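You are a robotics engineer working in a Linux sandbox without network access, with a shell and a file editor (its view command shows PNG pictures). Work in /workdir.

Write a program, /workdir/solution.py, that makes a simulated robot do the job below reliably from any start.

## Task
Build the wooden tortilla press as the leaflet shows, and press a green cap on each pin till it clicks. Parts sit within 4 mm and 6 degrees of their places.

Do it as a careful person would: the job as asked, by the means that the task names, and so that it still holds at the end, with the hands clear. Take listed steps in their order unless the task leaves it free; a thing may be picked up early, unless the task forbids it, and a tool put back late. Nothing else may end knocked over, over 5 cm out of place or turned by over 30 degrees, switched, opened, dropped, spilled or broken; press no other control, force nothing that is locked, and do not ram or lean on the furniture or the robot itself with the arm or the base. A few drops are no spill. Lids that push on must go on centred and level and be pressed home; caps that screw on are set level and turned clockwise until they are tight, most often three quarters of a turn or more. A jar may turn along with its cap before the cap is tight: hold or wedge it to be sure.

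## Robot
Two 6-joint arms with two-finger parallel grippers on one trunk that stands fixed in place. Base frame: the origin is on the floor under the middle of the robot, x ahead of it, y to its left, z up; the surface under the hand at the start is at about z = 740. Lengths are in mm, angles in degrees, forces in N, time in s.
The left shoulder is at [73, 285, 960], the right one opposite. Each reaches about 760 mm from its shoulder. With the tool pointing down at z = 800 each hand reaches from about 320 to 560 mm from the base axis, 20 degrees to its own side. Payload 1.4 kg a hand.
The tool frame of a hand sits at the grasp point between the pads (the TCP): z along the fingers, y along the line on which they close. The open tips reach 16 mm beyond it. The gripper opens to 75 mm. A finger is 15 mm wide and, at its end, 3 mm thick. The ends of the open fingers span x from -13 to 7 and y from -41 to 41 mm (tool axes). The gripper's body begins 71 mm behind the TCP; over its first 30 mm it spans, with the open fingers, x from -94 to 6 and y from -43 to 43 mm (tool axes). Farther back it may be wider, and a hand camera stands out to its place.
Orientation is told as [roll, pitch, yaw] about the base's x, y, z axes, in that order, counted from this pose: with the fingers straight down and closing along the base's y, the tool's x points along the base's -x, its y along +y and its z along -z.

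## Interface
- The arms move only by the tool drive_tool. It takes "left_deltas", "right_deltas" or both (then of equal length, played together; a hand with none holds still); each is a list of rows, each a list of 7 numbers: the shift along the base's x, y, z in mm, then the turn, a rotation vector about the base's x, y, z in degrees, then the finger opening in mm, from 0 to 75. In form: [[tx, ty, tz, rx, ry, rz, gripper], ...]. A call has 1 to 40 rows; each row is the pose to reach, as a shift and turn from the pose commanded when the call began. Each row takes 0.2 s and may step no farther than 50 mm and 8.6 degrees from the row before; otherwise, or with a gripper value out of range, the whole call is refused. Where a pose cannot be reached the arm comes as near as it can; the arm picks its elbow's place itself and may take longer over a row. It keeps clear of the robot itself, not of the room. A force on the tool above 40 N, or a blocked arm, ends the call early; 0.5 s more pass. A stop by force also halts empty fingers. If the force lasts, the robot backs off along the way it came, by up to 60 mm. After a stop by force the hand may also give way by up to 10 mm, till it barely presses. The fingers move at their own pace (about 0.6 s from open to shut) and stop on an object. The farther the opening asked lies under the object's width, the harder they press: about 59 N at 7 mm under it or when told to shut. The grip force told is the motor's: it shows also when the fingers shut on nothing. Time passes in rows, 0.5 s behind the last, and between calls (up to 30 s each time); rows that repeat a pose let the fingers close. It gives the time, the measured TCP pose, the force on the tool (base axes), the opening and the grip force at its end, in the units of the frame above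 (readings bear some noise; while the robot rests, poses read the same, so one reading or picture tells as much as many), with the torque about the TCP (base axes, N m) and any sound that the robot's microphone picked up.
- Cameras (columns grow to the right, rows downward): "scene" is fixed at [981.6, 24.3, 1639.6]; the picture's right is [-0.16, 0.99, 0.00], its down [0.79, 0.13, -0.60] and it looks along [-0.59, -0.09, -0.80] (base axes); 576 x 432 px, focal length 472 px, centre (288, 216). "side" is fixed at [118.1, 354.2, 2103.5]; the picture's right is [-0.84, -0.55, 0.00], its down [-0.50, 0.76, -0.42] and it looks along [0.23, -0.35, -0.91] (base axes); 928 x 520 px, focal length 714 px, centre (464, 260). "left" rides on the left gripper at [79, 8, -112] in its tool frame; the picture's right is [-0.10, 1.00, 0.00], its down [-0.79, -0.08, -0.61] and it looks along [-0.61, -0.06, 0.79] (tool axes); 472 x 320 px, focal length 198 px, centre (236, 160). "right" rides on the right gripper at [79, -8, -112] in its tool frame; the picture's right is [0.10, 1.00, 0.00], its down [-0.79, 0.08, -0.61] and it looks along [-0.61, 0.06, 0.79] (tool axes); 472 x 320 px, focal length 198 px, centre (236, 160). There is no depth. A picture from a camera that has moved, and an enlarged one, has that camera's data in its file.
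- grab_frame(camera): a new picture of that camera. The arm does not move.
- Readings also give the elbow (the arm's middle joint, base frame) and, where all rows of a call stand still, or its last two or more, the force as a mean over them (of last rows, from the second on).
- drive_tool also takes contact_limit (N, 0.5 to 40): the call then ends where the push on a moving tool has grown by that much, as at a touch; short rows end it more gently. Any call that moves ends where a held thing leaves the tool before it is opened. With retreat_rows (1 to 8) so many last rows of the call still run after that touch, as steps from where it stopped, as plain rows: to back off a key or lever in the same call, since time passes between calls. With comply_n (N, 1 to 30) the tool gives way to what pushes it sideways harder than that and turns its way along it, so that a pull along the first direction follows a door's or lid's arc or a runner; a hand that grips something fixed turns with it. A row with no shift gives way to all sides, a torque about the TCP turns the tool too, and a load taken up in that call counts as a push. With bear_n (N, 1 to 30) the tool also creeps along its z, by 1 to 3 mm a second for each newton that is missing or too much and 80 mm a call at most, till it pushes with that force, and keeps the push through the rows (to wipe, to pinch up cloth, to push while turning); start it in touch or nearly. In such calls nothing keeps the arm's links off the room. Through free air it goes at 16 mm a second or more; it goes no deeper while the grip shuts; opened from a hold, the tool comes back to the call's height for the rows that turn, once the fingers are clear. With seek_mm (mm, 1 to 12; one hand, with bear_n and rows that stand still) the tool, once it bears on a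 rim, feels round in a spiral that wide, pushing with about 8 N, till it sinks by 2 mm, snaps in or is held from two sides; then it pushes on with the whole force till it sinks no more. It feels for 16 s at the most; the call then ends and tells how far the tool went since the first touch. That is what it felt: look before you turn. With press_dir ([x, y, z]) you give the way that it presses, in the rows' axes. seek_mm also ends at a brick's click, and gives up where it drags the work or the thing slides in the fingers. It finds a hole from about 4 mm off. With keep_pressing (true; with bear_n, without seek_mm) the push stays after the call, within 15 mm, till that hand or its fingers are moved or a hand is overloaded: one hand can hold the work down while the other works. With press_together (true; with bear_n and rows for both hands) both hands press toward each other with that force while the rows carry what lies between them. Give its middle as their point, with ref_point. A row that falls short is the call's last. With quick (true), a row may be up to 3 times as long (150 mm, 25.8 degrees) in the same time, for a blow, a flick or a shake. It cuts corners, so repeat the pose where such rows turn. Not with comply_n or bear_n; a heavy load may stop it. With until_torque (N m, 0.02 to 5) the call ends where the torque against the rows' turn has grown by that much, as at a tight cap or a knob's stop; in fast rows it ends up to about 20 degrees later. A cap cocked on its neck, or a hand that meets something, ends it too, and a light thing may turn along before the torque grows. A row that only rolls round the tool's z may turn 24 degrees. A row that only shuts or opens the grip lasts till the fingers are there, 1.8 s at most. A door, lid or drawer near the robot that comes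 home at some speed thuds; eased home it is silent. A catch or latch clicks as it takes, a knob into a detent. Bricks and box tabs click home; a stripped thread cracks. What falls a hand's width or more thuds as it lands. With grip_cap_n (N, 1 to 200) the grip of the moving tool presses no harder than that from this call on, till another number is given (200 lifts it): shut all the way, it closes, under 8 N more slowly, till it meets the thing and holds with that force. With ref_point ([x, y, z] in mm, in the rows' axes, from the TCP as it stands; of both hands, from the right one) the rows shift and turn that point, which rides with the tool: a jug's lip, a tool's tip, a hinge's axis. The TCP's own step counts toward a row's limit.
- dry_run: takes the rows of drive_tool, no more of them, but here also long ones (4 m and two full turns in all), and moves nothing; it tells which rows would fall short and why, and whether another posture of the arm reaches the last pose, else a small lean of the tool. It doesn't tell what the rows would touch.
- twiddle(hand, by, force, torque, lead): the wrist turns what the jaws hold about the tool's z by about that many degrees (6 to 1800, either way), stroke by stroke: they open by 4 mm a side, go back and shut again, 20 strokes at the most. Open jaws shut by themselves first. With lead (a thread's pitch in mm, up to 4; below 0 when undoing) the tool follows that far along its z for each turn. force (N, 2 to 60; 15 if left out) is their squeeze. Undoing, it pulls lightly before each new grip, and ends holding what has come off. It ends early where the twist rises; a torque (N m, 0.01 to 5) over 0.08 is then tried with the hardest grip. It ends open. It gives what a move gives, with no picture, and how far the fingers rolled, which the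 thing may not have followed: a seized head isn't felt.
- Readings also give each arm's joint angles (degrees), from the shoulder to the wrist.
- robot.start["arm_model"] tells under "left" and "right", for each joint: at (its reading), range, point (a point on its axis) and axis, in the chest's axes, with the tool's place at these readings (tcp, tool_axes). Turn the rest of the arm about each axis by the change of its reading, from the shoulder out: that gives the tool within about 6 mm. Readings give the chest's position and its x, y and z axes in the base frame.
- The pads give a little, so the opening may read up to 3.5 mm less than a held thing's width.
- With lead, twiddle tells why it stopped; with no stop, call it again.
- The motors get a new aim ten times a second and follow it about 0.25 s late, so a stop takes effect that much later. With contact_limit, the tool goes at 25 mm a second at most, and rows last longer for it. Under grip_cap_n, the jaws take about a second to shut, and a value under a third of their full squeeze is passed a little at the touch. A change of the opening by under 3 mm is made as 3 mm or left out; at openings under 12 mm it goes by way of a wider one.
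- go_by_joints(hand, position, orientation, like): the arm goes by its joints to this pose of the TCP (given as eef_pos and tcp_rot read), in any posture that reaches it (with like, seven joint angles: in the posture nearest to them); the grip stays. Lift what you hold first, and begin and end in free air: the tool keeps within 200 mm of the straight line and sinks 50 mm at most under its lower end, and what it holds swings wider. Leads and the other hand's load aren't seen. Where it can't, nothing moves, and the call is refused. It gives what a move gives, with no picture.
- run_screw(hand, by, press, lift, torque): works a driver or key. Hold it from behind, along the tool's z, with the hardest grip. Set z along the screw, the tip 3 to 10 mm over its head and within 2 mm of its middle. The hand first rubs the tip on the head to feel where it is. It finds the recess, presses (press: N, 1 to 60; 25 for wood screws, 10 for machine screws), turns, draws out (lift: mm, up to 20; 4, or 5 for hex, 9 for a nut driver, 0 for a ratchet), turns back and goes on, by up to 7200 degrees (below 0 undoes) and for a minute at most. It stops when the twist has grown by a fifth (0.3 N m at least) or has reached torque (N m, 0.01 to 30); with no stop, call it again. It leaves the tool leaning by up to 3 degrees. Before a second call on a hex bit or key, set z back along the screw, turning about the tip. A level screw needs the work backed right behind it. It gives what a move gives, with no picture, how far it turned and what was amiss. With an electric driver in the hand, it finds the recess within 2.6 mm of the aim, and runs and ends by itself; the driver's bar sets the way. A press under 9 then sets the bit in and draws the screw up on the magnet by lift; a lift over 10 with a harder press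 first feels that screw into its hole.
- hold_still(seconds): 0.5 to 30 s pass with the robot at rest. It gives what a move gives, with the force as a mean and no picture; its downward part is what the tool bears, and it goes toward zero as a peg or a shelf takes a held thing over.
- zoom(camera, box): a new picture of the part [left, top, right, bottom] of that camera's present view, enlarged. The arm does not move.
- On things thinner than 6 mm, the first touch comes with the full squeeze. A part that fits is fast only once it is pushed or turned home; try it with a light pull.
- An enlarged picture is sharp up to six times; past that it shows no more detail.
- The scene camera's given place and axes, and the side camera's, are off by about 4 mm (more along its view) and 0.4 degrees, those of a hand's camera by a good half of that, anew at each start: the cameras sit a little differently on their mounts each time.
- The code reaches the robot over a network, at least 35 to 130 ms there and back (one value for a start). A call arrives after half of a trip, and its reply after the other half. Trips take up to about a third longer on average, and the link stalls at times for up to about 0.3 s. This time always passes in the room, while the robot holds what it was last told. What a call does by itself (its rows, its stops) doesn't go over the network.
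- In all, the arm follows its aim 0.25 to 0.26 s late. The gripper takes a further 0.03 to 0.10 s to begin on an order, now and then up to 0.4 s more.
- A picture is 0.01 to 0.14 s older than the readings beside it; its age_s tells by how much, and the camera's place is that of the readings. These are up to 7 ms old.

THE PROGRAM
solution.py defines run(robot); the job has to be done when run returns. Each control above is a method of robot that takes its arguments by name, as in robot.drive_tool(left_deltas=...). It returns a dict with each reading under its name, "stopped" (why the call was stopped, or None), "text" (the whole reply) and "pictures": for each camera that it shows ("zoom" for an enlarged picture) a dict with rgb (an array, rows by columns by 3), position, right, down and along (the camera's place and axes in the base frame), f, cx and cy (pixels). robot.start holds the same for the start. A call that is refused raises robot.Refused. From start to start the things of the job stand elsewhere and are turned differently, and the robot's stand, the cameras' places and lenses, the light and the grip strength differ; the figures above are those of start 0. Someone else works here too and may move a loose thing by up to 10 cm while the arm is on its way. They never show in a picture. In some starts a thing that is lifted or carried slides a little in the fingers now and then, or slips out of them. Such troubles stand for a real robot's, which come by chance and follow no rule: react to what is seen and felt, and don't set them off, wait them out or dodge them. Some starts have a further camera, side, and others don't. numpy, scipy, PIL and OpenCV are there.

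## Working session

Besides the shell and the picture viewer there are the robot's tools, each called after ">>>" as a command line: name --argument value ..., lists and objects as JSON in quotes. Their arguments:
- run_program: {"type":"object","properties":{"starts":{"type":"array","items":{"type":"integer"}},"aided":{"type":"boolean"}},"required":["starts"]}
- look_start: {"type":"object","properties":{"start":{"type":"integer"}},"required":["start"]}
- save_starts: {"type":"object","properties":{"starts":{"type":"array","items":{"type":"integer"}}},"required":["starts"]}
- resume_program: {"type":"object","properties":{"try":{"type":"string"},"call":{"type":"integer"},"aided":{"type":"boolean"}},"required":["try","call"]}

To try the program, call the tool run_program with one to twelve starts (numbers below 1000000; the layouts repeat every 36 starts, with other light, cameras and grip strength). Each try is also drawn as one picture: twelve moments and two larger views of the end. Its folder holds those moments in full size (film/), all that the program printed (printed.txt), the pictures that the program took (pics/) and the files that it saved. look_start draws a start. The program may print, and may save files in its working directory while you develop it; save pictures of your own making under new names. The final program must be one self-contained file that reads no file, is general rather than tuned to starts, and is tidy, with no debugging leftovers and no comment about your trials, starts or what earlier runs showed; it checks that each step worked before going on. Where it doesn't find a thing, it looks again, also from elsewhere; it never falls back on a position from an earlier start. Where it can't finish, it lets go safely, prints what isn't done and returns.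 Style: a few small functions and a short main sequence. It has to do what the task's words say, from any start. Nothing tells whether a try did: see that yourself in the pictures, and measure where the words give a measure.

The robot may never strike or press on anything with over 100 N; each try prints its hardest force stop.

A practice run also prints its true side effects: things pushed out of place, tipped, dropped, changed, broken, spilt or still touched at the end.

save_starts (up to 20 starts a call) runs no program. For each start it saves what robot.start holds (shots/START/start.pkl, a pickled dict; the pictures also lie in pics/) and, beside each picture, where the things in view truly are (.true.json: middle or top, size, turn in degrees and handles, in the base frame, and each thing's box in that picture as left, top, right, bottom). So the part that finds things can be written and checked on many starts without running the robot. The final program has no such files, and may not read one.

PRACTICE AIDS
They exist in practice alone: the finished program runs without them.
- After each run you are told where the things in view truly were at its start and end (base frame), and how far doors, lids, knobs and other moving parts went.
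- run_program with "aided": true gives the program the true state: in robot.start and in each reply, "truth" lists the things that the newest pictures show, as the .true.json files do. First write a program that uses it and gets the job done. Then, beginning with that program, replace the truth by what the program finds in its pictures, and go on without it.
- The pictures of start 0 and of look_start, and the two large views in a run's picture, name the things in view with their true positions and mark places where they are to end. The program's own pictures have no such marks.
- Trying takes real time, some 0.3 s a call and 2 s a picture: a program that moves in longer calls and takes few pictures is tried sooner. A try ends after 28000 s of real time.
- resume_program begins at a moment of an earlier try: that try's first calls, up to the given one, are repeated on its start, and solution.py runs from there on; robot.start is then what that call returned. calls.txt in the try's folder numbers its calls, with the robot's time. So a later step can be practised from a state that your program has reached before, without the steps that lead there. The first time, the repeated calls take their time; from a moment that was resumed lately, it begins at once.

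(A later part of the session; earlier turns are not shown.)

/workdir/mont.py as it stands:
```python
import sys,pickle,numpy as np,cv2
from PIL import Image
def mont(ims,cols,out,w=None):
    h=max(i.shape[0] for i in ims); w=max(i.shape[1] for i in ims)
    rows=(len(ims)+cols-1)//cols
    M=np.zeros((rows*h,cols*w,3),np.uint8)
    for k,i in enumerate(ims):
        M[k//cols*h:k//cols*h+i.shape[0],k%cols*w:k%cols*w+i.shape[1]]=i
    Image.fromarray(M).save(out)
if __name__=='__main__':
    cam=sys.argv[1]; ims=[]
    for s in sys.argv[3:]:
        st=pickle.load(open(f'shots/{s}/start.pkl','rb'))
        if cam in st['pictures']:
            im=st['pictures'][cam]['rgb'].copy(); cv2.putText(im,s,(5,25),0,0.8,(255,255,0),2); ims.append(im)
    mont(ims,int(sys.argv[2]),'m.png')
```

```bash
cd /workdir; cat lib/h_find.py lib/i_survey.py lib/j_plan.py
```

```text
# ---------------------------------------------------------------- finding things

WAYS = np.vstack([Z, spin(Z, np.arange(8) * 22.5)[:, :3, 0]])
CONVINCING = 0.57  # the merit from which a find counts
SIDES = Z, Z - X, Z + X, Z - Y, Z + Y
FLIPS = pose(turn=[0 * X, 180 * X, 180 * Y, 180 * Z])


def likeness(colours, hue):
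    """How well colours match a hue, which is given by the logarithms of red and of blue over green."""
    logs = np.log(colours + 12)
    return np.exp(-0.5 * sum(((logs[..., k] - logs[..., 1] - mean) / width) ** 2 for k, (mean, width) in zip((0, 2), hue)))


def clue_maps(view, known, hue, blur):
    """For each pixel, how clearly an unexplained edge runs by along each of the WAYS, and how well the hue fits."""
    unexplained = np.ones(view.size[::-1], np.float32)
    for body in known:
        _, pixels, _, normals, _, _ = outline(view, body, visible_edges(view, body, known, 3))
        lines = np.stack([pixels + normals[:, ::-1] * (-k, k) for k in (-2.5, 2.5)], 1)
        cv2.polylines(unexplained, list(np.int32(lines)), False, 0, 3)
    columns, rows = np.meshgrid(*(np.float32(np.arange(n) - c) for n, c in zip(view.size, view.centre)))
    normals = [(rows * z - view.f * y, view.f * x - columns * z) for x, y, z in (WAYS @ view.camera.T[:3, :3]).tolist()]
    maps = [edges - 0.7 * cv2.blur(edges, (int(12 * blur),) * 2) for edges in edge_maps(view, normals, blur, unexplained)]
    return np.dstack(maps + [likeness(view.image, hue)])


def free_depth(view, pixels, bodies):
    """How far the view reaches at each pixel before it meets one of the bodies."""
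    blocks = grid(*(np.arange(2, n + 2, 4) for n in view.size))
    ends = carry(view.camera.T, np.c_[(blocks - view.centre) / view.f, np.ones(len(blocks))])
    depths = first_hit(view.camera.T[:3, 3], ends, bodies + view.blockers, 1).reshape(-1, (view.size[1] + 3) // 4)
    return depths[pixels[:, 0] // 4, pixels[:, 1] // 4]


def evidence(views, known, hue, cells, size):
    """For each cell of space, the mean clues from those views in which nothing hides it."""
    total, count = np.zeros((len(cells), len(WAYS) + 1), np.float32), np.full((len(cells), 1), 0.5, np.float32)
    for view in views:
        pixels, depth = view.project(cells)
        seen = np.flatnonzero(view.holds(pixels, depth, 2))
        pixels = pixels[seen].astype(int)
        clear = depth[seen] < free_depth(view, pixels, known) + 2 * size
        if clear.any():
            maps = clue_maps(view, known, hue, 0.5 * size * view.f / np.median(depth[seen]))
            total[seen[clear]] += maps[pixels[clear, 1], pixels[clear, 0]]
            count[seen[clear]] += 1
    return total / count


def floor_under(points, bodies):
    """The height of the highest of the bodies at each point's place."""
    floor = np.full(len(points), -np.inf)
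    for body in bodies:
        local = carry(inv(body.T), points)[:, :2]
        for low, high in body.shape.boxes:
            inside = ((local > low[:2]) & (local < high[:2])).all(1)
            floor[inside] = np.maximum(floor[inside], body.T[2, 3] + high[2])
    return floor


def sunk(shape, T, bodies, depth):
    return bool(clearance([Body('', shape, T[None])], bodies)[0] < -depth)


def candidates(views, known, thing, rests, places, size, most):
    """The poses, among the resting poses at the places, that the views bear out best."""
    shape = thing.shape
    chosen = np.unique(np.c_[shape.points // (3 * size), shape.edge], axis=0, return_index=True)[1]
    chosen = chosen[::len(chosen) // 70 + 1]
    ways = np.abs(shape.along[chosen] @ rests[:, :3, :3].swapaxes(1, 2) @ WAYS.T).argmax(-1)
    ways = np.c_[ways, np.full((len(rests), len(shape.core)), len(WAYS))]
    points = np.round(carry(rests, np.vstack([shape.points[chosen], shape.core])) / size).astype(int)
    steps = np.round(places / size).astype(int)
    low, high = steps.min(0) + points.min((0, 1)), steps.max(0) + points.max((0, 1)) + 1
    cells = (np.indices(high - low).reshape(3, -1).T + low) * size
    clues, strides = evidence(views, known, thing.hue, cells, size).T.ravel(), np.cumprod([1, *(high - low)[:0:-1]])[::-1]
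    starts, scores = (steps - low) @ strides, []
    for shifts in points @ strides + ways * len(cells):
        edges, hues = (sum(clues[starts + k] for k in some) / len(some) for some in np.split(shifts, [len(chosen)]))
        scores.append(edges * (hues + 0.1))
    scores = np.array(scores)
    found = []
    while len(found) < most and scores.max() > 0:
        rest, place = np.unravel_index(scores.argmax(), scores.shape)
        T = moved(rests[rest], places[place])
        alike = np.sum(np.abs(np.sum(rests * rests[rest], 1)[:, :3]), 1) > 2.85
        scores[np.ix_(alike, np.abs(steps - steps[place]).max(1) <= 2)] = -1
        found += [T] * (not sunk(shape, T, known, 5))
    return found


def audition(views, known, part, T, leeway):
    """Fits a copy of the part, starting from T; returns how well it does, and the copy."""
    axes = np.kron(np.eye(2), T[:3, :3])
    trial = Body(part.name, part.shape, T, axes.T @ leeway @ axes)
    found = fit(views, [trial], [trial], known + [trial], (1, 0.4, 0.15, 0.05))
    (share, count), (holes, rims) = agreement(found, trial), agreement(found, trial, True)
    merit = share * count / (count + 20) + 0.2 * (holes - 0.4) * rims / (rims + 10)
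    core, hues = carry(trial.T, part.shape.core), [0]
    for view in views:
        pixels, depth = view.project(core)
        seen = view.holds(pixels, depth) & (first_hit(view.camera.T[:3, 3], core, known + view.blockers, 1) > 1)
        hues.extend(likeness(view.image[tuple(pixels[seen, ::-1].astype(int).T)], part.hue))
    return merit * min(1, 0.5 + np.mean(hues)) * (not sunk(part.shape, trial.T, known, 3)), trial


def find(rig, part, views, middle, reach):
    """The likeliest pose of the part within reach of the middle, resting or else leaning, with its merit."""
    known, size = [rig.stage] + [other for other in rig.placed() if other is not part], part.grain
    places = middle * (1, 1, 0) + grid(*(np.arange(-r, r, size) for r in reach), [0])
    places[:, 2] = floor_under(places, [rig.stage] + rig.furniture)
    places, trials = places[np.isfinite(places[:, 2])], [(0, Body(part.name, None, pose(middle)))]
    for rests, leeway in ((part.rests, spread((size, size, 2), (2, 2, 8))), (part.leans, spread(6, 8))):
        turned = (spin(Z, np.arange(0, 360, part.yaw_step))[:, None] @ rests).reshape(-1, 4, 4)
        if len(places) and best_of(trials)[0] < CONVINCING:
            trials += [audition(views, known, part, T, leeway) for T in candidates(views, known, part, turned, places, size, 12)]
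            trials += [audition(views, known, part, best_of(trials)[1].T @ flip, leeway) for flip in FLIPS]
    merit, best = best_of(trials)
    rivals = [m for m, t in trials[-len(FLIPS):] if norm(carry(t.T - best.T, part.shape.hole)) > 10]
    note(part.name, np.array([t[0] for t in trials]), max(rivals, default=0))
    return best, merit, merit - max(rivals, default=0)


def best_of(trials):
    return max(trials, key=lambda trial: trial[0])


def locate(rig, part, middle, reach, views=(), sides=SIDES):
    """Looks for the part, in the views and then from one side after the other, till it is found."""
    views, focus, span = list(views), middle, 2 * min(*reach, 170) + 2 * part.shape.half.max()
    for side in [None] * bool(views) + list(sides):
        if side is not None:
            views += overview(rig, focus, span, max(200, 0.9 * span), side) + fixed_views(rig, focus, span)
        best, merit, lead = find(rig, part, views, middle, reach)
        if merit > CONVINCING:
            was_known, part.local, part.cov, part.unsure = part.local is not None, best.local, best.cov, lead < 0.06
            if not (was_known and part.unsure):
                return
        elif merit > 0.4:
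            focus = best.T[:3, 3]


def remeasure(rig, arm, part, doubt, point=None, hosts=()):
    """Measures the part anew from close by, with the parts that are to take it; tells whether it was there."""
    span, point = (60 + 2 * part.shape.half.max(), part.T[:3, 3]) if point is None else (110, point)
    views = [rig.snap(arm.camera), rig.snap(arm.camera, point, span)] + fixed_views(rig, point, span)
    before, part.cov = part.local, part.cov + doubt
    for host in hosts:
        host.cov = host.cov + spread(0.3, 0.4)
    share, count = agreement(observe(rig, views, [part, *hosts]), part)
    note('  confirm', part.name, share, count, gap(before, part.local), np.sqrt(np.diag(part.cov)))
    if share < 0.72:
        trials = [(share, part.local)]
        for step in RANDOM.multivariate_normal(np.zeros(6), 6 * doubt, 12):
            part.local, part.cov = nudge(before, step), 3 * doubt
            trials.append((agreement(fit(views, [part], [part], [rig.stage] + rig.placed()), part)[0], part.local))
        part.local, part.cov = best_of(trials)[1], doubt
        share, count = agreement(observe(rig, views, [part, *hosts]), part)
        note('  again', part.name, share, count, gap(before, part.local), np.array([t[0] for t in trials]))
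    if share < 0.6 or count < 25:
        part.local, part.cov = before, doubt
    return part.local is not before


def confirm(rig, arm, part, *details):
    if not remeasure(rig, arm, part, *details):
        raise Setback(f'the {part.name} is not where it should be')


TABLE = (-260, -900, -100), (600, 500, -12)
LAUNDRY = ((-200, -700, -12), (22, -478, 32)), ((100, -700, -12), (280, -475, 42))
KEEP_OUT = ((-260, -700, 0), (200, 450, 105)), ((130, -400, 0), (500, 400, 140)), ((220, -400, 0), (500, 400, 260))


def find_stage(rig):
    """Finds the board and the bed with the fixed cameras, and places these cameras by them."""
    places, yaws = grid(np.arange(300, 700, 6), np.arange(-400, 400, 6), [752]), spin(Z, np.arange(-8, 9, 1.5))
    for swing in (0, -35, 20):
        rig.drive({arm: steps(arm, arm.aim, PARKED + (swing, 0, 0, 0, 0, 0)) for arm in rig.arms})
        views, trials = [rig.snap(camera) for camera in rig.fixed], []
        for view in views:
            for T in candidates([view], [], rig.stage, yaws, places, 6, 3):
                trial = Body('stage', rig.stage.shape, T, spread((6, 6, 3), (0.4, 0.4, 1)))
                share, count = agreement(fit([view], [trial], [trial]), trial)
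                trials.append(((share - 0.45) * count, pose([*trial.T[:2, 3], 752], rotvec(trial.T) * Z)))
        merit, rig.stage.local = best_of(trials)
        if merit > 30:
            middle = rig.stage.T[:3, 3]
            rig.fixed = [v.camera for v in views if take_bearings(rig, [v, rig.snap(v.camera, middle, 400)])]
            rig.furniture = [Body('table', Shape([TABLE, *LAUNDRY], pitch=999), rig.stage.T)]
            return
    raise Setback('the press bed is not to be seen')


def survey(rig):
    """Views of the whole work place."""
    spots = carry(rig.stage.T, [(-60, -250, 0), (-60, 0, 0), (-60, 250, 0)])
    views = [rig.snap(camera, spot, 520) for camera in rig.fixed for spot in spots]
    for arm, spots in ((rig.right, [(0, -100), (-130, -130), (-130, -370), (100, -400), (120, -150)]),
                       (rig.left, [(0, 60), (-140, 120), (0, 290), (130, 60)])):
        for x, y in spots:
            views += overview(rig, carry(rig.stage.T, [(x, y, 20)])[0], 250, arms=[arm])
        park(rig, arm)
    return views


def find_parts(rig):
    """Finds the parts whose places are not known, keeping high above them, then settles which way round they lie."""
    def missing():
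        return [part for part in rig.parts if part.local is None]

    views, rig.keep_out = [], [Body('anything', Shape(KEEP_OUT, pitch=999), rig.stage.T)]
    try:
        for part in missing():
            if part.last_seen is not None:
                locate(rig, part, part.last_seen, (140, 140), sides=SIDES[:3])
        for sides in ((), SIDES[:1], SIDES[1:]):
            views += survey(rig) if missing() else []
            for part in missing():
                middle, reach = ((260, 0, 0), (100, 250)) if part.name == 'leaflet' else ((0, -50, 0), (240, 480))
                locate(rig, part, carry(rig.stage.T, [middle])[0], reach, views, sides)
    finally:
        rig.keep_out = []
    if missing():
        raise Setback(f'the {missing()[0].name} is not to be found')
    for part in rig.parts:
        if part.unsure:
            locate(rig, part, part.T[:3, 3], (12, 12), views)
            part.unsure = False


# ---------------------------------------------------------------- planning

BACK = pose(-45 * Z)  # where the tool stands before it takes hold and after it lets go
LIFT = 45 * Z
HARDEST_PUSH = 28
SLACK = 13  # by which the fingers open wider than what they take


@dataclasses.dataclass
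class Move:
    """A part is taken with a grip and brought to a pose, which is its seat or a place to change hands."""
    cost: float
    part: Part
    arm: Arm
    grip: np.ndarray
    width: float
    target: np.ndarray
    final: bool


def reach_costs(rig, grips, poses, ways_out):
    """For each pose of a part, each arm and each grip: how hard it is to hold it there, to come and to go."""
    tools = poses[:, None] @ grips
    corners = np.vstack([grid(*box.T) for box in gripper_shape(40).boxes])
    lowest = (tools[..., 2, :3] @ corners.T).min(-1) + tools[..., 2, 3]
    floors = floor_under(poses[:, :3, 3], [rig.stage] + rig.furniture)
    possible = lowest > np.r_[floors[0] - 30, floors[1:]][:, None]
    costs = np.full((len(poses), 2, len(grips)), np.inf)
    for side, arm in enumerate(rig.arms):
        stages = tools, tools @ BACK, moved(tools, ways_out[:, None])
        costs[:, side][possible] = sum(strain(arm.solve(T[possible])) for T in stages) / 2
    return costs


def push_costs(arm, tools, point, force):
    """How far the soft joints must aim beyond each tool pose to push with the force at the point; infinite if too far."""
    q, costs = arm.solve(tools), np.full(tools.shape[:-2], np.inf)
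    reached = np.isfinite(strain(q))
    if reached.any():
        aims = q[reached] + arm.give(q[reached], force, inv(tools[reached]) @ pose(point))
        possible = np.minimum(aims - LOWER - (0, 0, 15, 0, 0, 0), UPPER - aims).min(-1) > 3
        costs[reached] = np.where(possible, norm((arm.ideal_tool(aims) - tools[reached])[:, :3, 3], axis=1) / 50, np.inf)
    return costs


def crowding(rig, arm, part, tool, width, way_out):
    """A cost that rises as the room for the arm runs out when it holds the part with the tool at that pose."""
    things = [thing for thing in rig.things() if thing is not part]
    shut = arm.solids(arm.solve(moved(tool, np.outer((0, 0.2, 0.5, 1), way_out))), width)
    wide = arm.solids(arm.solve(np.array([tool, tool @ pose(-20 * Z), tool @ BACK])), width + SLACK)
    room = min(np.minimum(clearance(solids, things), room_from_robot(solids)).min() for solids in (shut, wide))
    return 1.5 / (room + 1) if room > -0.3 else np.inf


def resting_places(rig, part, count):
    """Poses in which the part can be put down on the board or the bed, clear of the rest."""
    draw = np.random.default_rng(rig.setbacks)
    places = carry(rig.stage.T, draw.uniform((-190, -370, 0), (70, 370, 0), (4000, 3)))
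    places[:, 2] = floor_under(places, [rig.stage])
    poses = pose(places, np.outer(draw.uniform(0, 360, len(places)), Z)) @ draw.choice(part.rests, len(places))
    feet = carry(poses, part.shape.middle + part.shape.half * grid(*[(-0.7, 0.7)] * 3))
    poses = poses[(np.abs(floor_under(feet.reshape(-1, 3), [rig.stage]).reshape(-1, 8) - places[:, 2:]) < 1).all(1)]
    poses = poses[clearance([Body('', part.shape, moved(poses, 6 * Z))], [rig.stage]) > 5]
    return poses[clearance([Body('', part.shape, poses)], [p for p in rig.placed() if p is not part]) > 12][:count]


def cheapest_chain(costs, seats):
    """The cheapest list of (pose, arm, grip) from the first pose to a seat, by way of the other poses."""
    onward = np.where(seats, 0, np.inf)
    for _ in range(3):
        carried = (costs + onward[:, None, None]).min(0)
        onward = np.where(seats, 0, 3 + (costs + carried).min((1, 2)))
        onward[0] = np.inf
    carried, chain, at = (costs + onward[:, None, None]).min(0), [], 0
    while not seats[at] and np.isfinite((costs[at] + carried).min()) and len(chain) < 8:
        side, grip = np.unravel_index((costs[at] + carried).argmin(), carried.shape)
        chain += [(at, side, grip), (at := (costs[:, side, grip] + onward).argmin(), side, grip)]
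    return chain if seats[at] else []


def plan(rig, part, job, stopovers):
    """The first move of the cheapest way to bring the part to its seat, with so many places to change hands at."""
    holder = rig.holder(part)
    grips, widths = part.grips, part.widths
    extras = part.costs + np.random.default_rng(rig.setbacks).uniform(0, 0.4 * rig.setbacks, len(grips))
    if holder:
        grips, widths, extras = np.r_[grips, [inv(holder.grasp()) @ pose(-2.5 * Z)]], np.r_[widths, holder.width], np.r_[extras, 0]
    seats = job.seats(rig, part)
    poses = np.concatenate([[part.T], seats, resting_places(rig, part, stopovers)])
    is_seat = np.isin(np.arange(len(poses)) - 1, range(len(seats)))
    ways_out = np.where(is_seat[:, None], job.way_out(rig), LIFT)
    ways_out[0] = job.way_out(rig) if job.engages(rig, part) else LIFT
    costs, checked = reach_costs(rig, grips, poses, ways_out) + is_seat[:, None, None] * extras + 0.5, set()
    if job.name == 'cap':
        side = int(job.place[1] < 0)
        costs[is_seat, side] += push_costs(rig.arms[side], seats[:, None] @ grips, seats[0, :3, 3], HARDEST_PUSH * job.way)
        costs[is_seat, 1 - side] = np.inf
    if holder:
        checked.add(start := (0, rig.arms.index(holder), len(grips) - 1))
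        costs[0], costs[start] = np.inf, 0
    while len(checked) < 600 and (chain := cheapest_chain(costs, is_seat)):
        if checked.issuperset(chain):
            at, side, grip = chain[1]
            cost = sum(costs[link] + 1.5 for link in chain)
            note('plan', part.name, cost, [(int(a), int(s), int(g)) for a, s, g in chain], len(checked))
            return Move(cost, part, rig.arms[side], grips[grip], widths[grip], poses[at], is_seat[at])
        for at, side, grip in set(chain) - checked:
            costs[at, side, grip] += crowding(rig, rig.arms[side], part, poses[at] @ grips[grip], widths[grip], ways_out[at]) - 0.5
        checked.update(chain)
    return None


def best_move(rig, parts, job):
    """The cheapest first move for any of the parts."""
    for stopovers in (0, 300):
        moves = [move for part in parts if (move := plan(rig, part, job, stopovers))]
        best = min(moves, key=lambda move: move.cost, default=None)
        if best and best.cost < 7 + 2 * (job.name == 'cap'):
            break
    return best
```

```bash
cd /workdir; cat lib/k_jobs.py lib/l_handle.py lib/m_cap.py lib/n_main.py
```

```text
# ---------------------------------------------------------------- the steps of the leaflet

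@dataclasses.dataclass
class Job:
    """One part's place in the press, in the bed's frame."""
    name: str
    place: tuple
    turns: np.ndarray  # the turns that leave the part as it was
    way: np.ndarray  # along which it goes in
    depth: float  # how far it goes from first touch to its place
    lead: tuple  # its point that goes in first
    leeway: tuple  # how far it may be off its place, in mm and degrees
    hosts: tuple = ()  # the jobs whose parts take this one
    part: Part = None

    def seat(self, rig):
        shifts = [carry(host.part.T - rig.stage.T @ pose(host.place), host.part.shape.hole)[0] for host in self.hosts]
        return moved(rig.stage.T @ pose(self.place), sum(shifts, STILL) / max(1, len(shifts)))

    def seats(self, rig, part):
        turns = self.turns
        if self.way[0] and rig.holder(part):
            turns = spin(X, np.arange(0, 360, 15))
        return self.seat(rig) @ pose(-3 * self.way * abs(self.way[0])) @ turns

    def way_out(self, rig):
        return -(self.depth + 12) * (rig.stage.T[:3, :3] @ self.way)

    def nearest_turn(self, rig, part):
        return self.turns[norm(gap(self.seat(rig), part.T @ self.turns)[:, 3:], axis=1).argmin()]

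    def miss(self, rig, part):
        """Shift and turn from the place to the part."""
        return gap(self.seat(rig), part.T @ self.nearest_turn(rig, part)) * (1, 1, 1, 1 - abs(self.way[0]), 1, 1)

    def candidates(self, rig):
        loose = [part for part in rig.placed() if part.name == self.name and not part.fitted]
        return [part for part in loose if rig.holder(part) or self.engages(rig, part)] or loose

    def check(self, rig):
        """Whether the step is done: a part sits free in the place, and a cap has clicked."""
        for part in self.candidates(rig) if self.part is None else ():
            sits = not rig.holder(part) and (np.abs(self.miss(rig, part)) <= self.leeway).all()
            if self.engages(rig, part): note('  miss', self.name, self.miss(rig, part))
            if sits and (self.name != 'cap' or rig.clicked()):
                self.part, part.fitted, part.local = part, True, part.T @ self.nearest_turn(rig, part)
        return self.part is not None

    def engages(self, rig, part):
        miss = self.miss(rig, part)
        return norm(np.cross(miss[:3], self.way)) < 10 and abs(miss[:3] @ self.way) < self.depth and norm(miss[3:]) < 15


def leaflet_steps():
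    half, eighth = spin(Z, np.array([0, 180])), spin(X, np.arange(0, 360, 22.5))
    posts = [Job(name, (x, y, 4.2 + height / 2), half, -Z, 23.8, (0, 0, -height / 2), (2.5, 2.5, 1.5, 4, 4, 4))
             for x in (21.8, -21.8) for name, y, height in (('tall post', -112, 99.8), ('short post', 112, 74.6))]
    tall, short = posts[::2], posts[1::2]
    lid = Job('lid', (0, 0, 28), half[:1], -Z, 29.3, (0, 112, 33.6), (2.5, 1.4, 2, 2, 2, 2), short)
    lever = Job('lever', (0, 11.5, 86), spin(Y, np.array([0, 180])), -Z, 30, (0, -123.5, 0), (2.5, 1.4, 2, 2, 4, 2), tall)
    pins = [Job('pin', (-0.8, y, z), eighth, X, 72, (44, 0, 0), (3, 3, 3, 5, 5, 5), hosts)
            for y, z, hosts in ((112, 61.3, short), (-112, 86.3, tall))]
    caps = [Job('cap', (40.2, *pin.place[1:]), eighth, -X, 12.3, (-9.3, 0, 0), pin.leeway, [pin]) for pin in pins]
    return [*posts, lid, pins[0], lever, pins[1], *caps]


# ---------------------------------------------------------------- handling

def slippage(arm):
    """How far the held part may have slid and swung between the fingers."""
    axes = np.kron(np.eye(2), arm.grasp()[:3, :3])
    return axes.T @ spread((2.5, 0.7, 2.5), (0.8, 4, 0.8)) @ axes


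def pick(rig, move, way_out):
    arm, part = move.arm, move.part
    park(rig, rig.other(arm))
    arm.grip, rig.busy = move.width + SLACK, (arm, part)
    travel(rig, arm, arm.solve(part.T @ move.grip @ BACK))
    confirm(rig, arm, part, spread(2.5, 2.5))
    glide(rig, arm, part.T @ move.grip)
    settle(rig, arm, part.T @ move.grip, within=(1.5, 1.2, 1.2, 1.5, 1.5, 1.5))
    note('  arrive', gap(part.T @ move.grip, arm.tool))
    set_grip(rig, arm, 0)
    note('  width', arm.width)
    if abs(arm.width - move.width) > 4:
        raise Setback(f'the fingers missed the {part.name}')
    part.local = arm.tool @ inv(nudge(move.grip, gap(move.grip, inv(part.T) @ arm.tool) * (1, 0, 1, 0, 1, 0)))
    part.attach(arm.camera)
    arm.held, part.cov = part, spread(1, 0.7)
    glide(rig, arm, moved(arm.tool, way_out), pace=7)
    confirm(rig, arm, part, slippage(arm))


def release(rig, arm):
    """Lets the support take what the hand holds, opens the fingers and draws them back."""
    part, arm.held = arm.held, None
    rig.drive({arm: np.linspace(arm.aim, arm.q, 3)[1:]})
    if part:
        part.attach(None)
    tool = arm.tool
    if arm.grip == 0:
        set_grip(rig, arm, arm.width + SLACK * (arm.width > 3) + 0.1)
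    glide(rig, arm, tool @ BACK)


def put_down(rig, arm, target):
    part = arm.held
    travel(rig, arm, arm.solve(moved(target, 25 * Z) @ inv(arm.grasp())))
    confirm(rig, arm, part, slippage(arm))
    glide(rig, arm, moved(target, 3 * Z), arm.grasp())
    settle(rig, arm, moved(target, 3 * Z), arm.grasp(), (3, 3, 3, 1, 1, 1))
    glide(rig, arm, moved(part.T, (target[2, 3] - part.T[2, 3] - 1.5) * Z), arm.grasp(), pace=2)
    release(rig, arm)
    confirm(rig, arm, part, spread(2, 2))


def bring(rig, job):
    """Takes a part to the job's place, changing the grip on the way where that is needed."""
    parts = job.candidates(rig)
    for _ in range(8):
        move = best_move(rig, parts, job)
        if move is None:
            raise Setback(f'no way to take the {job.name}')
        parts = [move.part]
        if not move.arm.held:
            pick(rig, move, job.way_out(rig) if job.engages(rig, move.part) else LIFT)
        elif move.final:
            return move.arm, pose(turn=rotvec(inv(job.seat(rig)) @ move.target))
        else:
            put_down(rig, move.arm, move.target)
    raise Setback(f'no good grip on the {job.name}')


class Fitting:
    """A held part on its way into a job's place; its tip is the point that goes in first."""

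    def __init__(self, rig, arm, job, turn):
        self.rig, self.arm, self.job, self.turn = rig, arm, job, turn
        self.way, self.hosts = rig.stage.T[:3, :3] @ job.way, [host.part for host in job.hosts]
        self.long = arm.held.shape.half.max() > 80
        self.within = np.r_[0.6 + 0.9 * np.abs(job.way), [0.45 if self.long else 1] * 3]

    def goal(self, left):
        return moved(self.job.seat(self.rig) @ self.turn @ pose(self.job.lead), -left * self.way)

    def tip(self):
        return self.arm.grasp() @ pose(self.job.lead)

    def offset(self):
        return (self.goal(0) - self.arm.tool @ self.tip())[:3, 3]

    def left(self):
        return self.offset() @ self.way

    def hover(self):
        travel(self.rig, self.arm, self.arm.solve(self.goal(self.job.depth + 12) @ inv(self.tip())))

    def look(self, doubt):
        confirm(self.rig, self.arm, self.arm.held, doubt, self.goal(self.job.depth)[:3, 3], self.hosts)

    def advance(self, aside, force, end):
        """Goes on in short steps till the part is in or catches."""
        while (before := self.left()) > end:
            target = moved(self.goal(max(before - 7.5, -1.5)), aside)
            if before > self.job.depth - 1:
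                creep(self.rig, self.arm, target, self.tip(), self.within, force)
            else:
                glide(self.rig, self.arm, target, self.tip(), force, 2)
            if self.long and before > self.job.depth - 6:
                self.look(slippage(self.arm) / 4)
            note('    step', gap(self.goal(0), self.arm.tool @ self.tip()))
            if before - self.left() < min(2, before - end) or norm(np.cross(self.offset(), self.way)) > 3.5:
                return

    def insert(self, end):
        """Lines the part up and slides it in till that much is left; where it catches, backs off, looks and tries again."""
        rig, arm, ahead = self.rig, self.arm, self.job.depth + 2.5
        self.look(slippage(arm))
        for stalls in range(12):
            glide(rig, arm, self.goal(ahead), self.tip(), pace=3)
            self.look(slippage(arm) / 9)
            aside = np.cross(self.way, RANDOM.normal(0, 0.2 * min(stalls, 5), 3))
            ok = settle(rig, arm, moved(self.goal(ahead), aside), self.tip(), self.within)
            note('  lined up', ok, gap(self.goal(0), arm.tool @ self.tip()), aside)
            self.advance(aside, self.way * min(stalls, 5) * (ahead < self.job.depth), end)
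            if self.left() < end + 1.5:
                return
            ahead = min(self.left() + 3, self.job.depth + 2.5)
        raise Setback(f'the {arm.held.name} does not go in')


# ---------------------------------------------------------------- the caps

def brace(rig, arm, job):
    """Takes the job's pin by its head from the front, and slides it home."""
    ways = grips(Y, X, 20, [-44 * X], range(-50, 51, 10), 12) + grips(Y, -Z, 20, [-41 * X], range(-40, 41, 10), 5)
    pin, way, holds = job.part, rig.stage.T[:3, 0], np.array([grip for grip, _, _ in all_round(ways, X, 10)])
    tools = pin.T @ holds
    costs = push_costs(arm, tools, pin.T[:3, 3], HARDEST_PUSH * way) + strain(arm.solve(tools)) + strain(arm.solve(tools @ BACK))
    for k in np.argsort(costs)[:np.isfinite(costs).sum()]:
        solids = arm.solids(arm.solve(np.array([tools[k], tools[k] @ BACK])), 20 + SLACK)
        if crowding(rig, arm, pin, tools[k], 20, STILL) < 0.7 + 0.3 * rig.setbacks and clearance(solids, rig.other(arm).solids()).min() > 25:
            break
    else:
        raise Setback('no way to back the pin')
    arm.grip = 20.0 + SLACK
    note('brace', arm.name, costs[k], tools[k][:3, 2], tools[k][:3, 1], arm.solve(tools[k]))
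    travel(rig, arm, arm.solve(tools[k] @ BACK))
    confirm(rig, arm, pin, spread(1.5, 1.5))
    glide(rig, arm, pin.T @ holds[k] @ pose(-18 * Z))
    settle(rig, arm, pin.T @ holds[k] @ pose(-18 * Z), within=(1.5, 1.5, 2, 2, 2, 2))
    glide(rig, arm, pin.T @ holds[k], pace=3)
    settle(rig, arm, pin.T @ holds[k], within=(1.5, 1, 1.5, 2, 2, 2))
    set_grip(rig, arm, 0)
    note('  width', arm.width, gap(pin.T @ holds[k], arm.tool))
    tip = inv(arm.tool) @ pin.T
    glide(rig, arm, moved(pin.T, way * (3 - job.miss(rig, pin)[0])), tip, pace=2)
    pin.local = arm.tool @ tip
    return tip


def press(fitting, backing):
    """Pushes cap and pin together, ever harder till the cap clicks, and eases off again."""
    rig, arm, other = fitting.rig, fitting.arm, fitting.rig.other(fitting.arm)
    backed = other.solve(other.tool)

    def push(force):
        q = arm.solve(fitting.goal(fitting.left()) @ inv(fitting.tip()))
        aims = {arm: q + arm.give(q, force * fitting.way, fitting.tip()),
                other: backed + other.give(backed, -1.05 * force * fitting.way, backing)}
        if not all(((aim > LOWER + 2) & (aim < UPPER - 2)).all() for aim in aims.values()):
            return False
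        reply = rig.drive({hand: np.linspace(hand.aim, aim, 4)[1:] for hand, aim in aims.items()})
        note('    push', force, gap(fitting.goal(0), arm.tool @ fitting.tip()), reply[arm.name + '_force'], reply[other.name + '_force'], rig.clicked())
        return max(norm(reply[hand.name + '_force']) for hand in aims) < 36

    for force in range(3, HARDEST_PUSH + 9, 2):
        if not push(force) or rig.clicked():
            break
    for force in np.linspace(force, 0, 5)[1:]:
        push(force)


# ---------------------------------------------------------------- the job

def fit_part(rig, job):
    """Fetches a part and puts it in the job's place; a cap is pressed on while the other hand backs its pin."""
    arm, turn = bring(rig, job)
    part, fitting = arm.held, Fitting(rig, arm, job, turn)
    fitting.hover()
    if job.name == 'cap':
        backing = brace(rig, rig.other(arm), job.hosts[0])
        fitting.insert(4)
        press(fitting, backing)
        release(rig, arm)
        release(rig, rig.other(arm))
    else:
        fitting.insert(0.8)
        release(rig, arm)
    confirm(rig, arm, part, spread(1.5, 1.5), None, fitting.hosts)


def draw_back(rig, job, arm):
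    """Gets a hand out of the work, with the part that it still holds, and raises it."""
    if arm.held and arm.width > 5:
        if job.engages(rig, arm.held):
            glide(rig, arm, moved(arm.tool, job.way_out(rig) * (1 + job.miss(rig, arm.held)[:3] @ job.way / (job.depth + 12))))
    elif arm.held or room_along(rig, arm, arm.q[None])[0] < 6:
        release(rig, arm)


def recover(rig, job):
    """After a setback, frees the hands and finds the part again that they were busy with."""
    for arm in rig.arms:
        draw_back(rig, job, arm)
    if rig.busy and not rig.busy[0].held:
        (arm, part), rig.busy = rig.busy, None
        part.last_seen, guesses = part.T[:3, 3], [part.T]
        if job.engages(rig, part):
            guesses.append(job.seat(rig) @ inv(job.nearest_turn(rig, part)))
        for part.local in guesses:
            if remeasure(rig, arm, part, spread(2.5, 2.5)):
                return
        part.local = None
        for arm in rig.arms:
            rise(rig, arm)
    find_parts(rig)


def complete(rig, job):
    """Does one step of the leaflet; after a setback, tries again in another way."""
    rig.heard, rig.busy = [], None
    for rig.setbacks in range(8):
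        try:
            note('JOB', job.name, job.place, rig.setbacks)
            if rig.setbacks:
                recover(rig, job)
            if not job.check(rig):
                fit_part(rig, job)
            if job.check(rig):
                return
        except (Setback, rig.robot.Refused) as trouble:
            note('SETBACK', trouble)
            print(f'{job.name}: {trouble}')
    raise Setback(f'the {job.name} could not be fitted')
```

```bash
cd /workdir; cat lib/c_vision.py; cat t11.py t21.py par.sh ed.py
```

```text
# ---------------------------------------------------------------- measuring in pictures

class Body:
    """A thing or a camera with its pose and that pose's covariance; a held thing rides on a hand's camera."""

    def __init__(self, name, shape=None, local=None, cov=None):
        self.name, self.shape, self.local, self.cov, self.parent = name, shape, local, cov, None

    @property
    def T(self):
        return self.local if self.parent is None else self.parent.T @ self.local

    def attach(self, parent):
        T = self.T
        self.parent, self.local = parent, T if parent is None else inv(parent.T) @ T


class View:
    """A picture, with the camera that took it and the solids that hid things from it then."""

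    def __init__(self, picture, camera, blockers=()):
        self.camera, self.blockers, self.rgb = camera, list(blockers), picture['rgb']
        self.f, self.centre = picture['f'], np.array([picture['cx'], picture['cy']])
        self.size = np.array(self.rgb.shape[1::-1])
        self.image = cv2.GaussianBlur(self.rgb.astype(np.float32), (0, 0), 0.7)

    def project(self, points):
        x, y, z = (inv(self.camera.T)[:3, :3] @ points.T).astype(np.float32) + np.float32(inv(self.camera.T)[:3, 3:])
        depth = np.maximum(z, 1)
        return np.array([self.f * x / depth + self.centre[0], self.f * y / depth + self.centre[1]]).T, depth

    def holds(self, pixels, depth, border=5):
        (u, v), (width, height) = pixels.T, self.size - border
        return (u > border) & (v > border) & (u < width) & (v < height) & (depth > 20)


def first_hit(eye, points, bodies, shrink=0.0):
    """For each ray from the eye, at which share of the way to its point it first meets one of the bodies."""
    share, ways = np.full(len(points), np.inf), unit(points - eye)
    for body in bodies:
        T = inv(body.T)
        start = T[:3, :3] @ eye + T[:3, 3]
        towards = (body.shape.middle - start) @ T[:3, :3]
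        rays = np.flatnonzero((ways @ towards) ** 2 > towards @ towards - body.shape.half @ body.shape.half)
        if len(rays):
            slowness = 1 / (T[:3, :3] @ (points[rays] - eye).T + 1e-9)
            boxes = body.shape.boxes + np.array([[shrink], [-shrink]]) - start
            a, b = (boxes[:, k].T[..., None] * slowness[:, None] for k in (0, 1))
            near, far = functools.reduce(np.maximum, np.minimum(a, b)), functools.reduce(np.minimum, np.maximum(a, b))
            share[rays] = np.minimum(share[rays], np.where((near < far) & (near > 0), near, np.inf).min(0))
    return share


def outline(view, body, chosen=slice(None)):
    """Where the body's rounded edges show: world points, pixels, depths, normals in the picture, blur in mm."""
    shape, T, camera = body.shape, body.T, view.camera.T
    points = carry(T, shape.points[chosen])
    along, outward = shape.along[chosen] @ T[:3, :3].T, shape.outward[chosen] @ T[:3, :3].T
    across = np.cross(along, unit(points - camera[:3, 3]))
    slant = norm(across, axis=1)
    across = unit(across)
    facing = np.sum(outward * np.cross(along, across), 1)
    crease = facing > shape.opening[chosen] + 1e-6
    side = np.where(np.sum(across * outward, 1, keepdims=True) < 0, -across, across)
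    points = points + np.where(crease[:, None], outward, side) * shape.radius[chosen, None]
    shows = (facing >= -shape.opening[chosen]) & (slant > 0.2)
    return points, *view.project(points), unit(across @ camera[:3, :2]), crease * shape.radius[chosen] / 2, shows


def visible_edges(view, body, solids, spacing=5):
    """Numbers of the body's edge points that the view shows, a few pixels apart."""
    points, pixels, depth, _, _, shows = outline(view, body)
    chosen = np.flatnonzero(shows & view.holds(pixels, depth))
    cell = (pixels[chosen] // spacing).astype(int) @ (1, 1000) + body.shape.edge[chosen] * 1000000
    chosen = chosen[np.unique(cell, return_index=True)[1]]
    return chosen[first_hit(view.camera.T[:3, 3], points[chosen], solids + view.blockers, 0.7) > 1]


def edge_peaks(view, pixels, normals, reach, most=6):
    """Offsets and strengths of the clearest changes of colour across each expected edge."""
    offsets = np.arange(-reach - 1, reach + 1.1, 0.5)
    line = pixels[:, None] + offsets[:, None] * normals[:, None] - 0.5
    beside = (normals[:, ::-1] * (-1.5, 1.5))[:, None]
    colours = sum(cv2.remap(view.image, np.float32(line + k * beside), None, cv2.INTER_LINEAR,
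                            borderMode=cv2.BORDER_REPLICATE) for k in (-1, 0, 1)) / 3
    change = (colours[:, 2:] - colours[:, :-2]) / (cv2.blur(colours, (13, 1))[:, 1:-1] + 12)
    grey = change.mean(-1)
    strength = np.sqrt(grey ** 2 + 3 * ((change - grey[..., None]) ** 2).sum(-1))
    before, here, after = strength[:, :-2], strength[:, 1:-1], strength[:, 2:]
    peak = np.where((here > before) & (here >= after) & (here > 0.025), here, 0)
    where = offsets[2:-2] + np.clip((before - after) / np.minimum(before - 2 * here + after, -1e-9), -2, 2) / 4
    best = np.argsort(-peak, 1)[:, :most]
    peak = np.take_along_axis(peak, best, 1)
    return np.take_along_axis(where, best, 1), peak / (peak + 0.12)


def measure(view, body, solids, free, prior, doubt):
    """The body's edge points in a view: how they move with the free poses, and where edges lie near them."""
    chosen = visible_edges(view, body, solids)
    if not len(chosen):
        return None
    points, pixels, depth, normals, blur, _ = outline(view, body, chosen)
    pull = np.c_[normals, -np.sum((pixels - view.centre) * normals, 1) / view.f] * (view.f / depth)[:, None]
    pull = pull @ view.camera.T[:3, :3].T
    slopes = np.zeros((len(chosen), len(free), 6))
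    for mover, sign in ((body, 1), (body.parent, 1), (view.camera, -1)):
        if mover in free:
            R, origin = mover.T[:3, :3], mover.T[:3, 3]
            slopes[:, free.index(mover)] += sign * np.c_[pull @ R, np.cross(points - origin, pull) @ R * RAD]
    slopes = slopes.reshape(len(chosen), -1)
    noise = np.hypot(0.6, (0.15 + blur) * view.f / depth)
    width = np.sqrt(np.sum(slopes @ prior * slopes, 1))
    offsets, strengths = edge_peaks(view, pixels, normals, int(np.clip(2.5 * np.median(np.hypot(noise, doubt * width)) + 1, 3, 40)))
    edge = body.shape.edge[chosen]
    weight = 1 / (1 + np.bincount(edge)[edge] / 6)
    return slopes, offsets, strengths, noise, width, weight, body.shape.flat[chosen]


def fit(views, bodies, free, solids=None, doubts=(1, 0.3, 0.05)):
    """Adjusts the free poses till the bodies' edges lie on those in the views.

    Returns, for each view and body, how well each edge point agrees with the picture and whether it is a flat mark.
    """
    prior, starts = block_diag(*[b.cov for b in free]), [b.local for b in free]
    state = np.zeros(len(prior))
    for doubt in doubts:
        found = {(v, b): m for v in views for b in bodies
                 if (m := measure(v, b, solids or bodies, free, prior, doubt))}
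        if not found:
            return {}
        slopes, offsets, strengths, noise, width, weight, flat = map(np.concatenate, zip(*found.values()))
        step = np.zeros(len(prior))
        for share in np.linspace(doubt, doubt * 0.3, 8):
            sigma = np.hypot(noise, share * width)
            votes = strengths * np.exp(-0.5 * ((offsets - (slopes @ step)[:, None]) / sigma[:, None]) ** 2)
            votes /= votes.sum(1, keepdims=True) + 0.08
            agreed = votes.sum(1)
            trust = weight / np.hypot(noise, share * width / 3) ** 2
            information = (slopes.T * (agreed * trust)) @ slopes + inv(prior)
            step = np.linalg.solve(information, slopes.T @ (trust * (votes * offsets).sum(1)) - inv(prior) @ state)
        state += step
        for body, start, change in zip(free, starts, state.reshape(-1, 6)):
            body.local = nudge(start, change)
    for k, body in enumerate(free):
        body.cov = inv(information)[6 * k:6 * k + 6, 6 * k:6 * k + 6]
    pieces = np.split(np.c_[agreed, flat], np.cumsum([len(m[0]) for m in found.values()])[:-1])
    return dict(zip(found, pieces))


def agreement(found, body, marks_only=False):
    """The share of the body's expected edges that the pictures bear out, and their number."""
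    agreed, flat = np.vstack([np.zeros((0, 2))] + [piece for key, piece in found.items() if key[1] is body]).T
    agreed = agreed[flat >= marks_only]
    return agreed.sum() / (len(agreed) + 1e-3), len(agreed)


# ---------------------------------------------------------------- searching in pictures

def edge_maps(view, normals, blur, mask=1):
    """For each direction across an edge, how clearly such an edge passes near each pixel."""
    logs = np.log(view.image + 12)
    grey = logs.mean(-1, keepdims=True)
    logs = np.dstack([grey, (logs - grey) * 1.7])
    dx, dy = cv2.Sobel(logs, -1, 1, 0) / 4, cv2.Sobel(logs, -1, 0, 1) / 4
    xx, xy, yy = (np.einsum('ijk,ijk->ij', a, b) * mask for a, b in ((dx, dx), (dx, dy), (dy, dy)))
    maps = []
    for u, v in normals:
        lead = np.maximum((xx - yy) * (u * u - v * v) + 4 * xy * u * v, 0) / (u * u + v * v + 1e-6) / np.sqrt(xx + yy + 1e-6)
        clear = cv2.dilate(np.float32(lead / (lead + 0.1)), np.ones((2 * int(blur - 0.3) + 1,) * 2))
        maps.append(cv2.GaussianBlur(clear, (0, 0), 0.7 * blur))
    return maps


def swivel(view, bodies):
    """Turns the view's camera, within its doubt, to where the bodies' edges agree best with the picture."""
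    found = [outline(view, body, visible_edges(view, body, bodies, 12)) for body in bodies]
    points, normals = (np.vstack([f[k] for f in found]) for k in (0, 3))
    if len(points) < 20:
        return
    local = carry(inv(view.camera.T), points)
    span = 2.5 * np.sqrt(np.diag(view.camera.cov)[3:] + np.diag(view.camera.cov)[:3].max() / (np.median(local[:, 2]) * RAD) ** 2)
    pitch = 2.5 / view.f / RAD
    turns = grid(*(np.arange(-np.ceil(s / p), np.ceil(s / p) + 1) * p for s, p in zip(span, (pitch, pitch, 2.5 * pitch))))
    seen = np.float32(local) @ np.float32(pose(turn=turns)[:, :3, :3])
    pixels = np.clip(view.f * seen[..., :2] / seen[..., 2:] + view.centre, 0, view.size - 1).astype(int)
    direction = np.round(np.arctan2(normals[:, 1], normals[:, 0]) * 8 / np.pi).astype(int) % 8
    scores = np.array(edge_maps(view, spin(Z, np.arange(8) * 22.5)[:, :2, 0], 2))[direction, pixels[..., 1], pixels[..., 0]].mean(1)
    view.camera.local = view.camera.local @ pose(turn=turns[scores.argmax()])


exec(open('load.py').read())
N=[];note=lambda *a:N.append(a)
def world(run):
    rig,views,th=cached(run);S,L=pickle.load(open(f'cache/w{run}.pkl','rb'));rig.setbacks=0
    rig.parts=make_parts();rig.keep_out=[];rig.furniture=[Body('table', Shape([TABLE, *LAUNDRY], pitch=999), rig.stage.T)]
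    for p,l in zip(rig.parts,L): p.local=l
    return rig
if __name__=='__main__':
  for run in sys.argv[1:] or RUNS:
    rig=world(run);out=[];t=time.time();used=[]
    for job in leaflet_steps():
        parts=[p for p in rig.parts if p.name==job.name and p not in used];m=best_move(rig,parts,job)
        p=m.part if m else parts[0];used.append(p);p.local=job.seat(rig);job.part=p
        out.append(job.name[:3]+(f' {m.arm.name[0]}{m.cost:.1f}' if m else ' NONE'))
    print(run[4:],rig.stage.T[:2,3].round(),' | '.join(out),round(time.time()-t),flush=True)
exec(open('t11.py').read().split("if __name__")[0])
import collections
def why(rig,part,poses,way):
    C=reach_costs(rig,part.grips,poses,np.tile(way,(len(poses),1)));res=collections.Counter();good=set();near=[]
    for at,side,g in np.argwhere(np.isfinite(C))[:1500]:
        arm=rig.arms[side];tool=poses[at]@part.grips[g];w=part.widths[g]
        shut = arm.solids(arm.solve(moved(tool, np.outer((0, 0.2, 0.5, 1), way))), w);wide = arm.solids(arm.solve(np.array([tool, tool @ pose(-20 * Z), tool @ BACK])), w + SLACK)
        R=[(min(clearance(s,[t]).min() for s in(shut,wide)),t.name) for t in rig.things() if t is not part]+[(min(room_from_robot(s).min() for s in(shut,wide)),'robot')]
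        r,n=min(R);res[arm.name[0]+':'+(n if r<=-.3 else 'OK')]+=1;near.append((round(r,1),n,arm.name[0],int(g)))
        if r>-.3: good.add((int(side),int(g)))
    print('   ',dict(res),sorted(near)[::-1][:4]);return good
run,idx=sys.argv[1],int(sys.argv[2]);run=[r for r in RUNS if r.endswith('t'+run)][0]
rig=world(run);used=[]
for k,job in enumerate(leaflet_steps()):
    parts=[p for p in rig.parts if p.name==job.name and p not in used]
    if k==idx:
        for p in parts:
            L=inv(rig.stage.T)@p.T;print(p.name,L[:3,3],p.T[:3,3],'axes',L[:3,0],L[:3,1],L[:3,2]);a=why(rig,p,p.T[None],LIFT);b=why(rig,p,job.seats(rig,p)[:4],job.way_out(rig));print(len(a),len(b),a&b)
        break
    m=best_move(rig,parts,job);p=m.part if m else parts[0];used.append(p);p.local=job.seat(rig);job.part=p
#!/bin/bash
# usage: par.sh script.py  -> runs it on all cached worlds with two processes
export OMP_NUM_THREADS=1 OPENBLAS_NUM_THREADS=1; R=($(ls cache/0*.pkl | xargs -n1 basename | sed 's/.pkl//')); h=$(( ${#R[@]} / 2 ))
python3 $1 ${R[@]:0:$h} > /tmp/a.txt 2>&1 &  python3 $1 ${R[@]:$h} > /tmp/b.txt 2>&1; wait; cat /tmp/a.txt /tmp/b.txt
def sub(f,a,b,n=1):
    f='/workdir/lib/'+f if not f.startswith('/') else f
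    import glob;f=glob.glob(f+'*')[0]
    s=open(f).read();assert a in s,(f,a);open(f,'w').write(s.replace(a,b,n))
```

```bash
cd /workdir; ls runs | tail -15; for d in runs/022*; do echo $d; grep CHECKPOINT $d/notes.txt | tail -2; done; cat xg.py; cat load.py
```

```text
017_start36
017_start40
017_start42
018_start40
019_start40
020_start40
021_start40
022_start36
022_start38
022_start42
022_start45
023_start0
024_start43
024_start47
024_start77
runs/022_start36
466 CHECKPOINT lever 570.1
507 CHECKPOINT pin 619.3
runs/022_start38
427 CHECKPOINT lever 504.2
535 CHECKPOINT pin 610.3
runs/022_start42
63 CHECKPOINT found 102.0
runs/022_start45
85 CHECKPOINT tall post 126.8
133 CHECKPOINT short post 185.6
def tr(rig,arm,part,tag):
    r=rig.robot.grab_frame(camera='scene');r2=rig.robot.grab_frame(camera=arm.name);c=part.T[:3,3]
    T=[t for t in r.get('truth',[])+r2.get('truth',[]) if part.name in t['name']];t=min(T,key=lambda t:norm(np.array(t['centre'])-c),default=None)
    note(tag,t and (t['centre'],t.get('turn',t.get('yaw_deg',{k:v for k,v in t.items() if 'turn' in k}))),'w',arm.width,'tool',arm.tool[:3,3],r2.get(arm.name+'_force'))
def lean_tool(arm,p,lean):
    out=unit((p-arm.stand[:3,3])*(1,1,0));y=np.cross(Z,out);A=np.array([-out,y,-Z]).T
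    return pose(p,rotvec(A))@spin(Y,-lean)
def drag(rig,arm,part,spot,shift,F):
    p=carry(part.T,[spot])[0];p[2]=carry(part.T,part.shape.skin)[:,2].max();tip=pose((7,0,16));G=lean_tool(arm,p,38);arm.grip=0.
    travel(rig,arm,arm.solve(moved(G,30*Z)@inv(tip)));remeasure(rig,arm,part,spread(2,2));tr(rig,arm,part,'above')
    p=carry(part.T,[spot])[0];p[2]=carry(part.T,part.shape.skin)[:,2].max();G=lean_tool(arm,p,38)
    glide(rig,arm,moved(G,4*Z),tip);settle(rig,arm,moved(G,3*Z),tip,(1.5,)*6);glide(rig,arm,G,tip,-F*Z,1);tr(rig,arm,part,'pressed');note((arm.tool@tip-G)[:3,3])
    for k in (1,2):
        glide(rig,arm,moved(G,shift*k/2),tip,-F*Z+unit(shift)*F*.4,3);tr(rig,arm,part,'dragged');note((arm.tool@tip-G)[:3,3])
    glide(rig,arm,moved(arm.tool,40*Z));tr(rig,arm,part,'after');c=part.T[:3,3];part.local=None;locate(rig,part,c,(50,50))
def skewpick(rig,arm,part,angles,axis):
    best=[]
    for a in angles:
        for g,w in zip(part.grips,part.widths):
            T=part.T@g;c=(T@pose((0,0,8)))[:3,3];ax=Z if axis=='yaw' else unit(np.cross(T[:3,1],Z));S=pose(c+(axis!='yaw')*3*Z)@spin(ax,a)@pose(-c);T=S@T
            s=strain(arm.solve(T))+strain(arm.solve(T@BACK))+strain(arm.solve(moved(T,LIFT)))
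            if np.isfinite(s) and abs(T[2,1])<.5: best.append((s+crowding(rig,arm,part,T,w+(25 if axis=='yaw' else 5),LIFT),T,w,S))
    s,T,w,S=best_of([(-b[0],*b[1:]) for b in best]);note('skew',axis,rotvec(S),s,T[:3,2],w,len(best));g=inv(part.T)@T
    arm.grip=float(w+SLACK+(25 if axis=='yaw' else 5));travel(rig,arm,arm.solve(T@BACK));remeasure(rig,arm,part,spread(2,2));glide(rig,arm,part.T@g);settle(rig,arm,part.T@g,within=(1.5,)*6);tr(rig,arm,part,'open');T=arm.tool
    set_grip(rig,arm,0);tr(rig,arm,part,'shut');set_grip(rig,arm,0);tr(rig,arm,part,'shut');glide(rig,arm,moved(arm.tool,LIFT));tr(rig,arm,part,'lifted')
    rig.take(rig.robot.hold_still(seconds=8));tr(rig,arm,part,'8 s');glide(rig,arm,T);release(rig,arm);tr(rig,arm,part,'after');c=part.T[:3,3];part.local=None;locate(rig,part,c,(50,50))
def run(robot):
    rig=resume(robot)
    if rig is None:
        rig=Rig(robot);rig.jobs=leaflet_steps();find_stage(rig);find_parts(rig);checkpoint(rig,'found')
    part=max([p for p in rig.parts if 'post' in p.name],key=lambda p:p.T[0,3]-100*abs(p.T[2,2]));by=rig.stage.T[1,3]
    if by>30:
        drag(rig,rig.right,part,(0,0,-28),np.array([30.,-10,0]),4);drag(rig,rig.right,part,part.shape.hole[0],np.array([25.,25,0]),4)
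    elif by<-50: skewpick(rig,rig.right,part,(-35,35),'yaw');skewpick(rig,rig.right,part,(-20,20),'yaw')
    else: skewpick(rig,rig.left,rig.parts[1],(-12,12),'roll');skewpick(rig,rig.left,rig.parts[1],(-25,25),'yaw')
import sys,pickle,glob,json,time,os
for f in sorted(glob.glob('lib/[a-y]*.py'),key=lambda f:f.replace('b2_','c2_').replace('c_','c1_')): exec(compile(open(f).read(),f,'exec'))
from mont import mont
from logtools import *
np.set_printoptions(precision=2,suppress=True,linewidth=200)
def things(n):
    T={}
    for f in glob.glob(f'shots/{n%36}/pics/*.true.json'):
        for t in json.load(open(f))['things']: T[(t['name'],tuple(t.get('centre',t.get('top',[]))))]=t
    return list(T.values())
def draw(v,bodies,sc=1,solids=None):
    im=cv2.resize(v.rgb,None,fx=sc,fy=sc,interpolation=cv2.INTER_CUBIC)
    for b in bodies:
        k=visible_edges(v,b,solids or bodies);u=(outline(v,b,k)[1]*sc).astype(int);im[u[:,1],u[:,0]]=(0,255,255)
    return im
class Stub:
    def __init__(s,n): s.start=pickle.load(open(f'shots/{n}/start.pkl','rb'))
def cached(run):
    rig,views=pickle.load(open(f'cache/{run}.pkl','rb'))
    for v in views: v.image=cv2.GaussianBlur(v.rgb.astype(np.float32),(0,0),.7)
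    n=int(run.split('start')[1]);th=things(n);bed=np.array([t['centre'] for t in th if t['name']=='press bed'][0])-(0,0,14)
    for t in th: t['p']=carry(rig.stage.T,[np.array(t.get('centre',(0,0,0)))-bed])[0]
    return rig,views,th
RUNS=sorted(os.path.basename(f)[:-4] for f in glob.glob('cache/0*.pkl'))
def note(*a): print(*[round(float(x),2) if isinstance(x,(float,np.floating)) else x for x in a])
```

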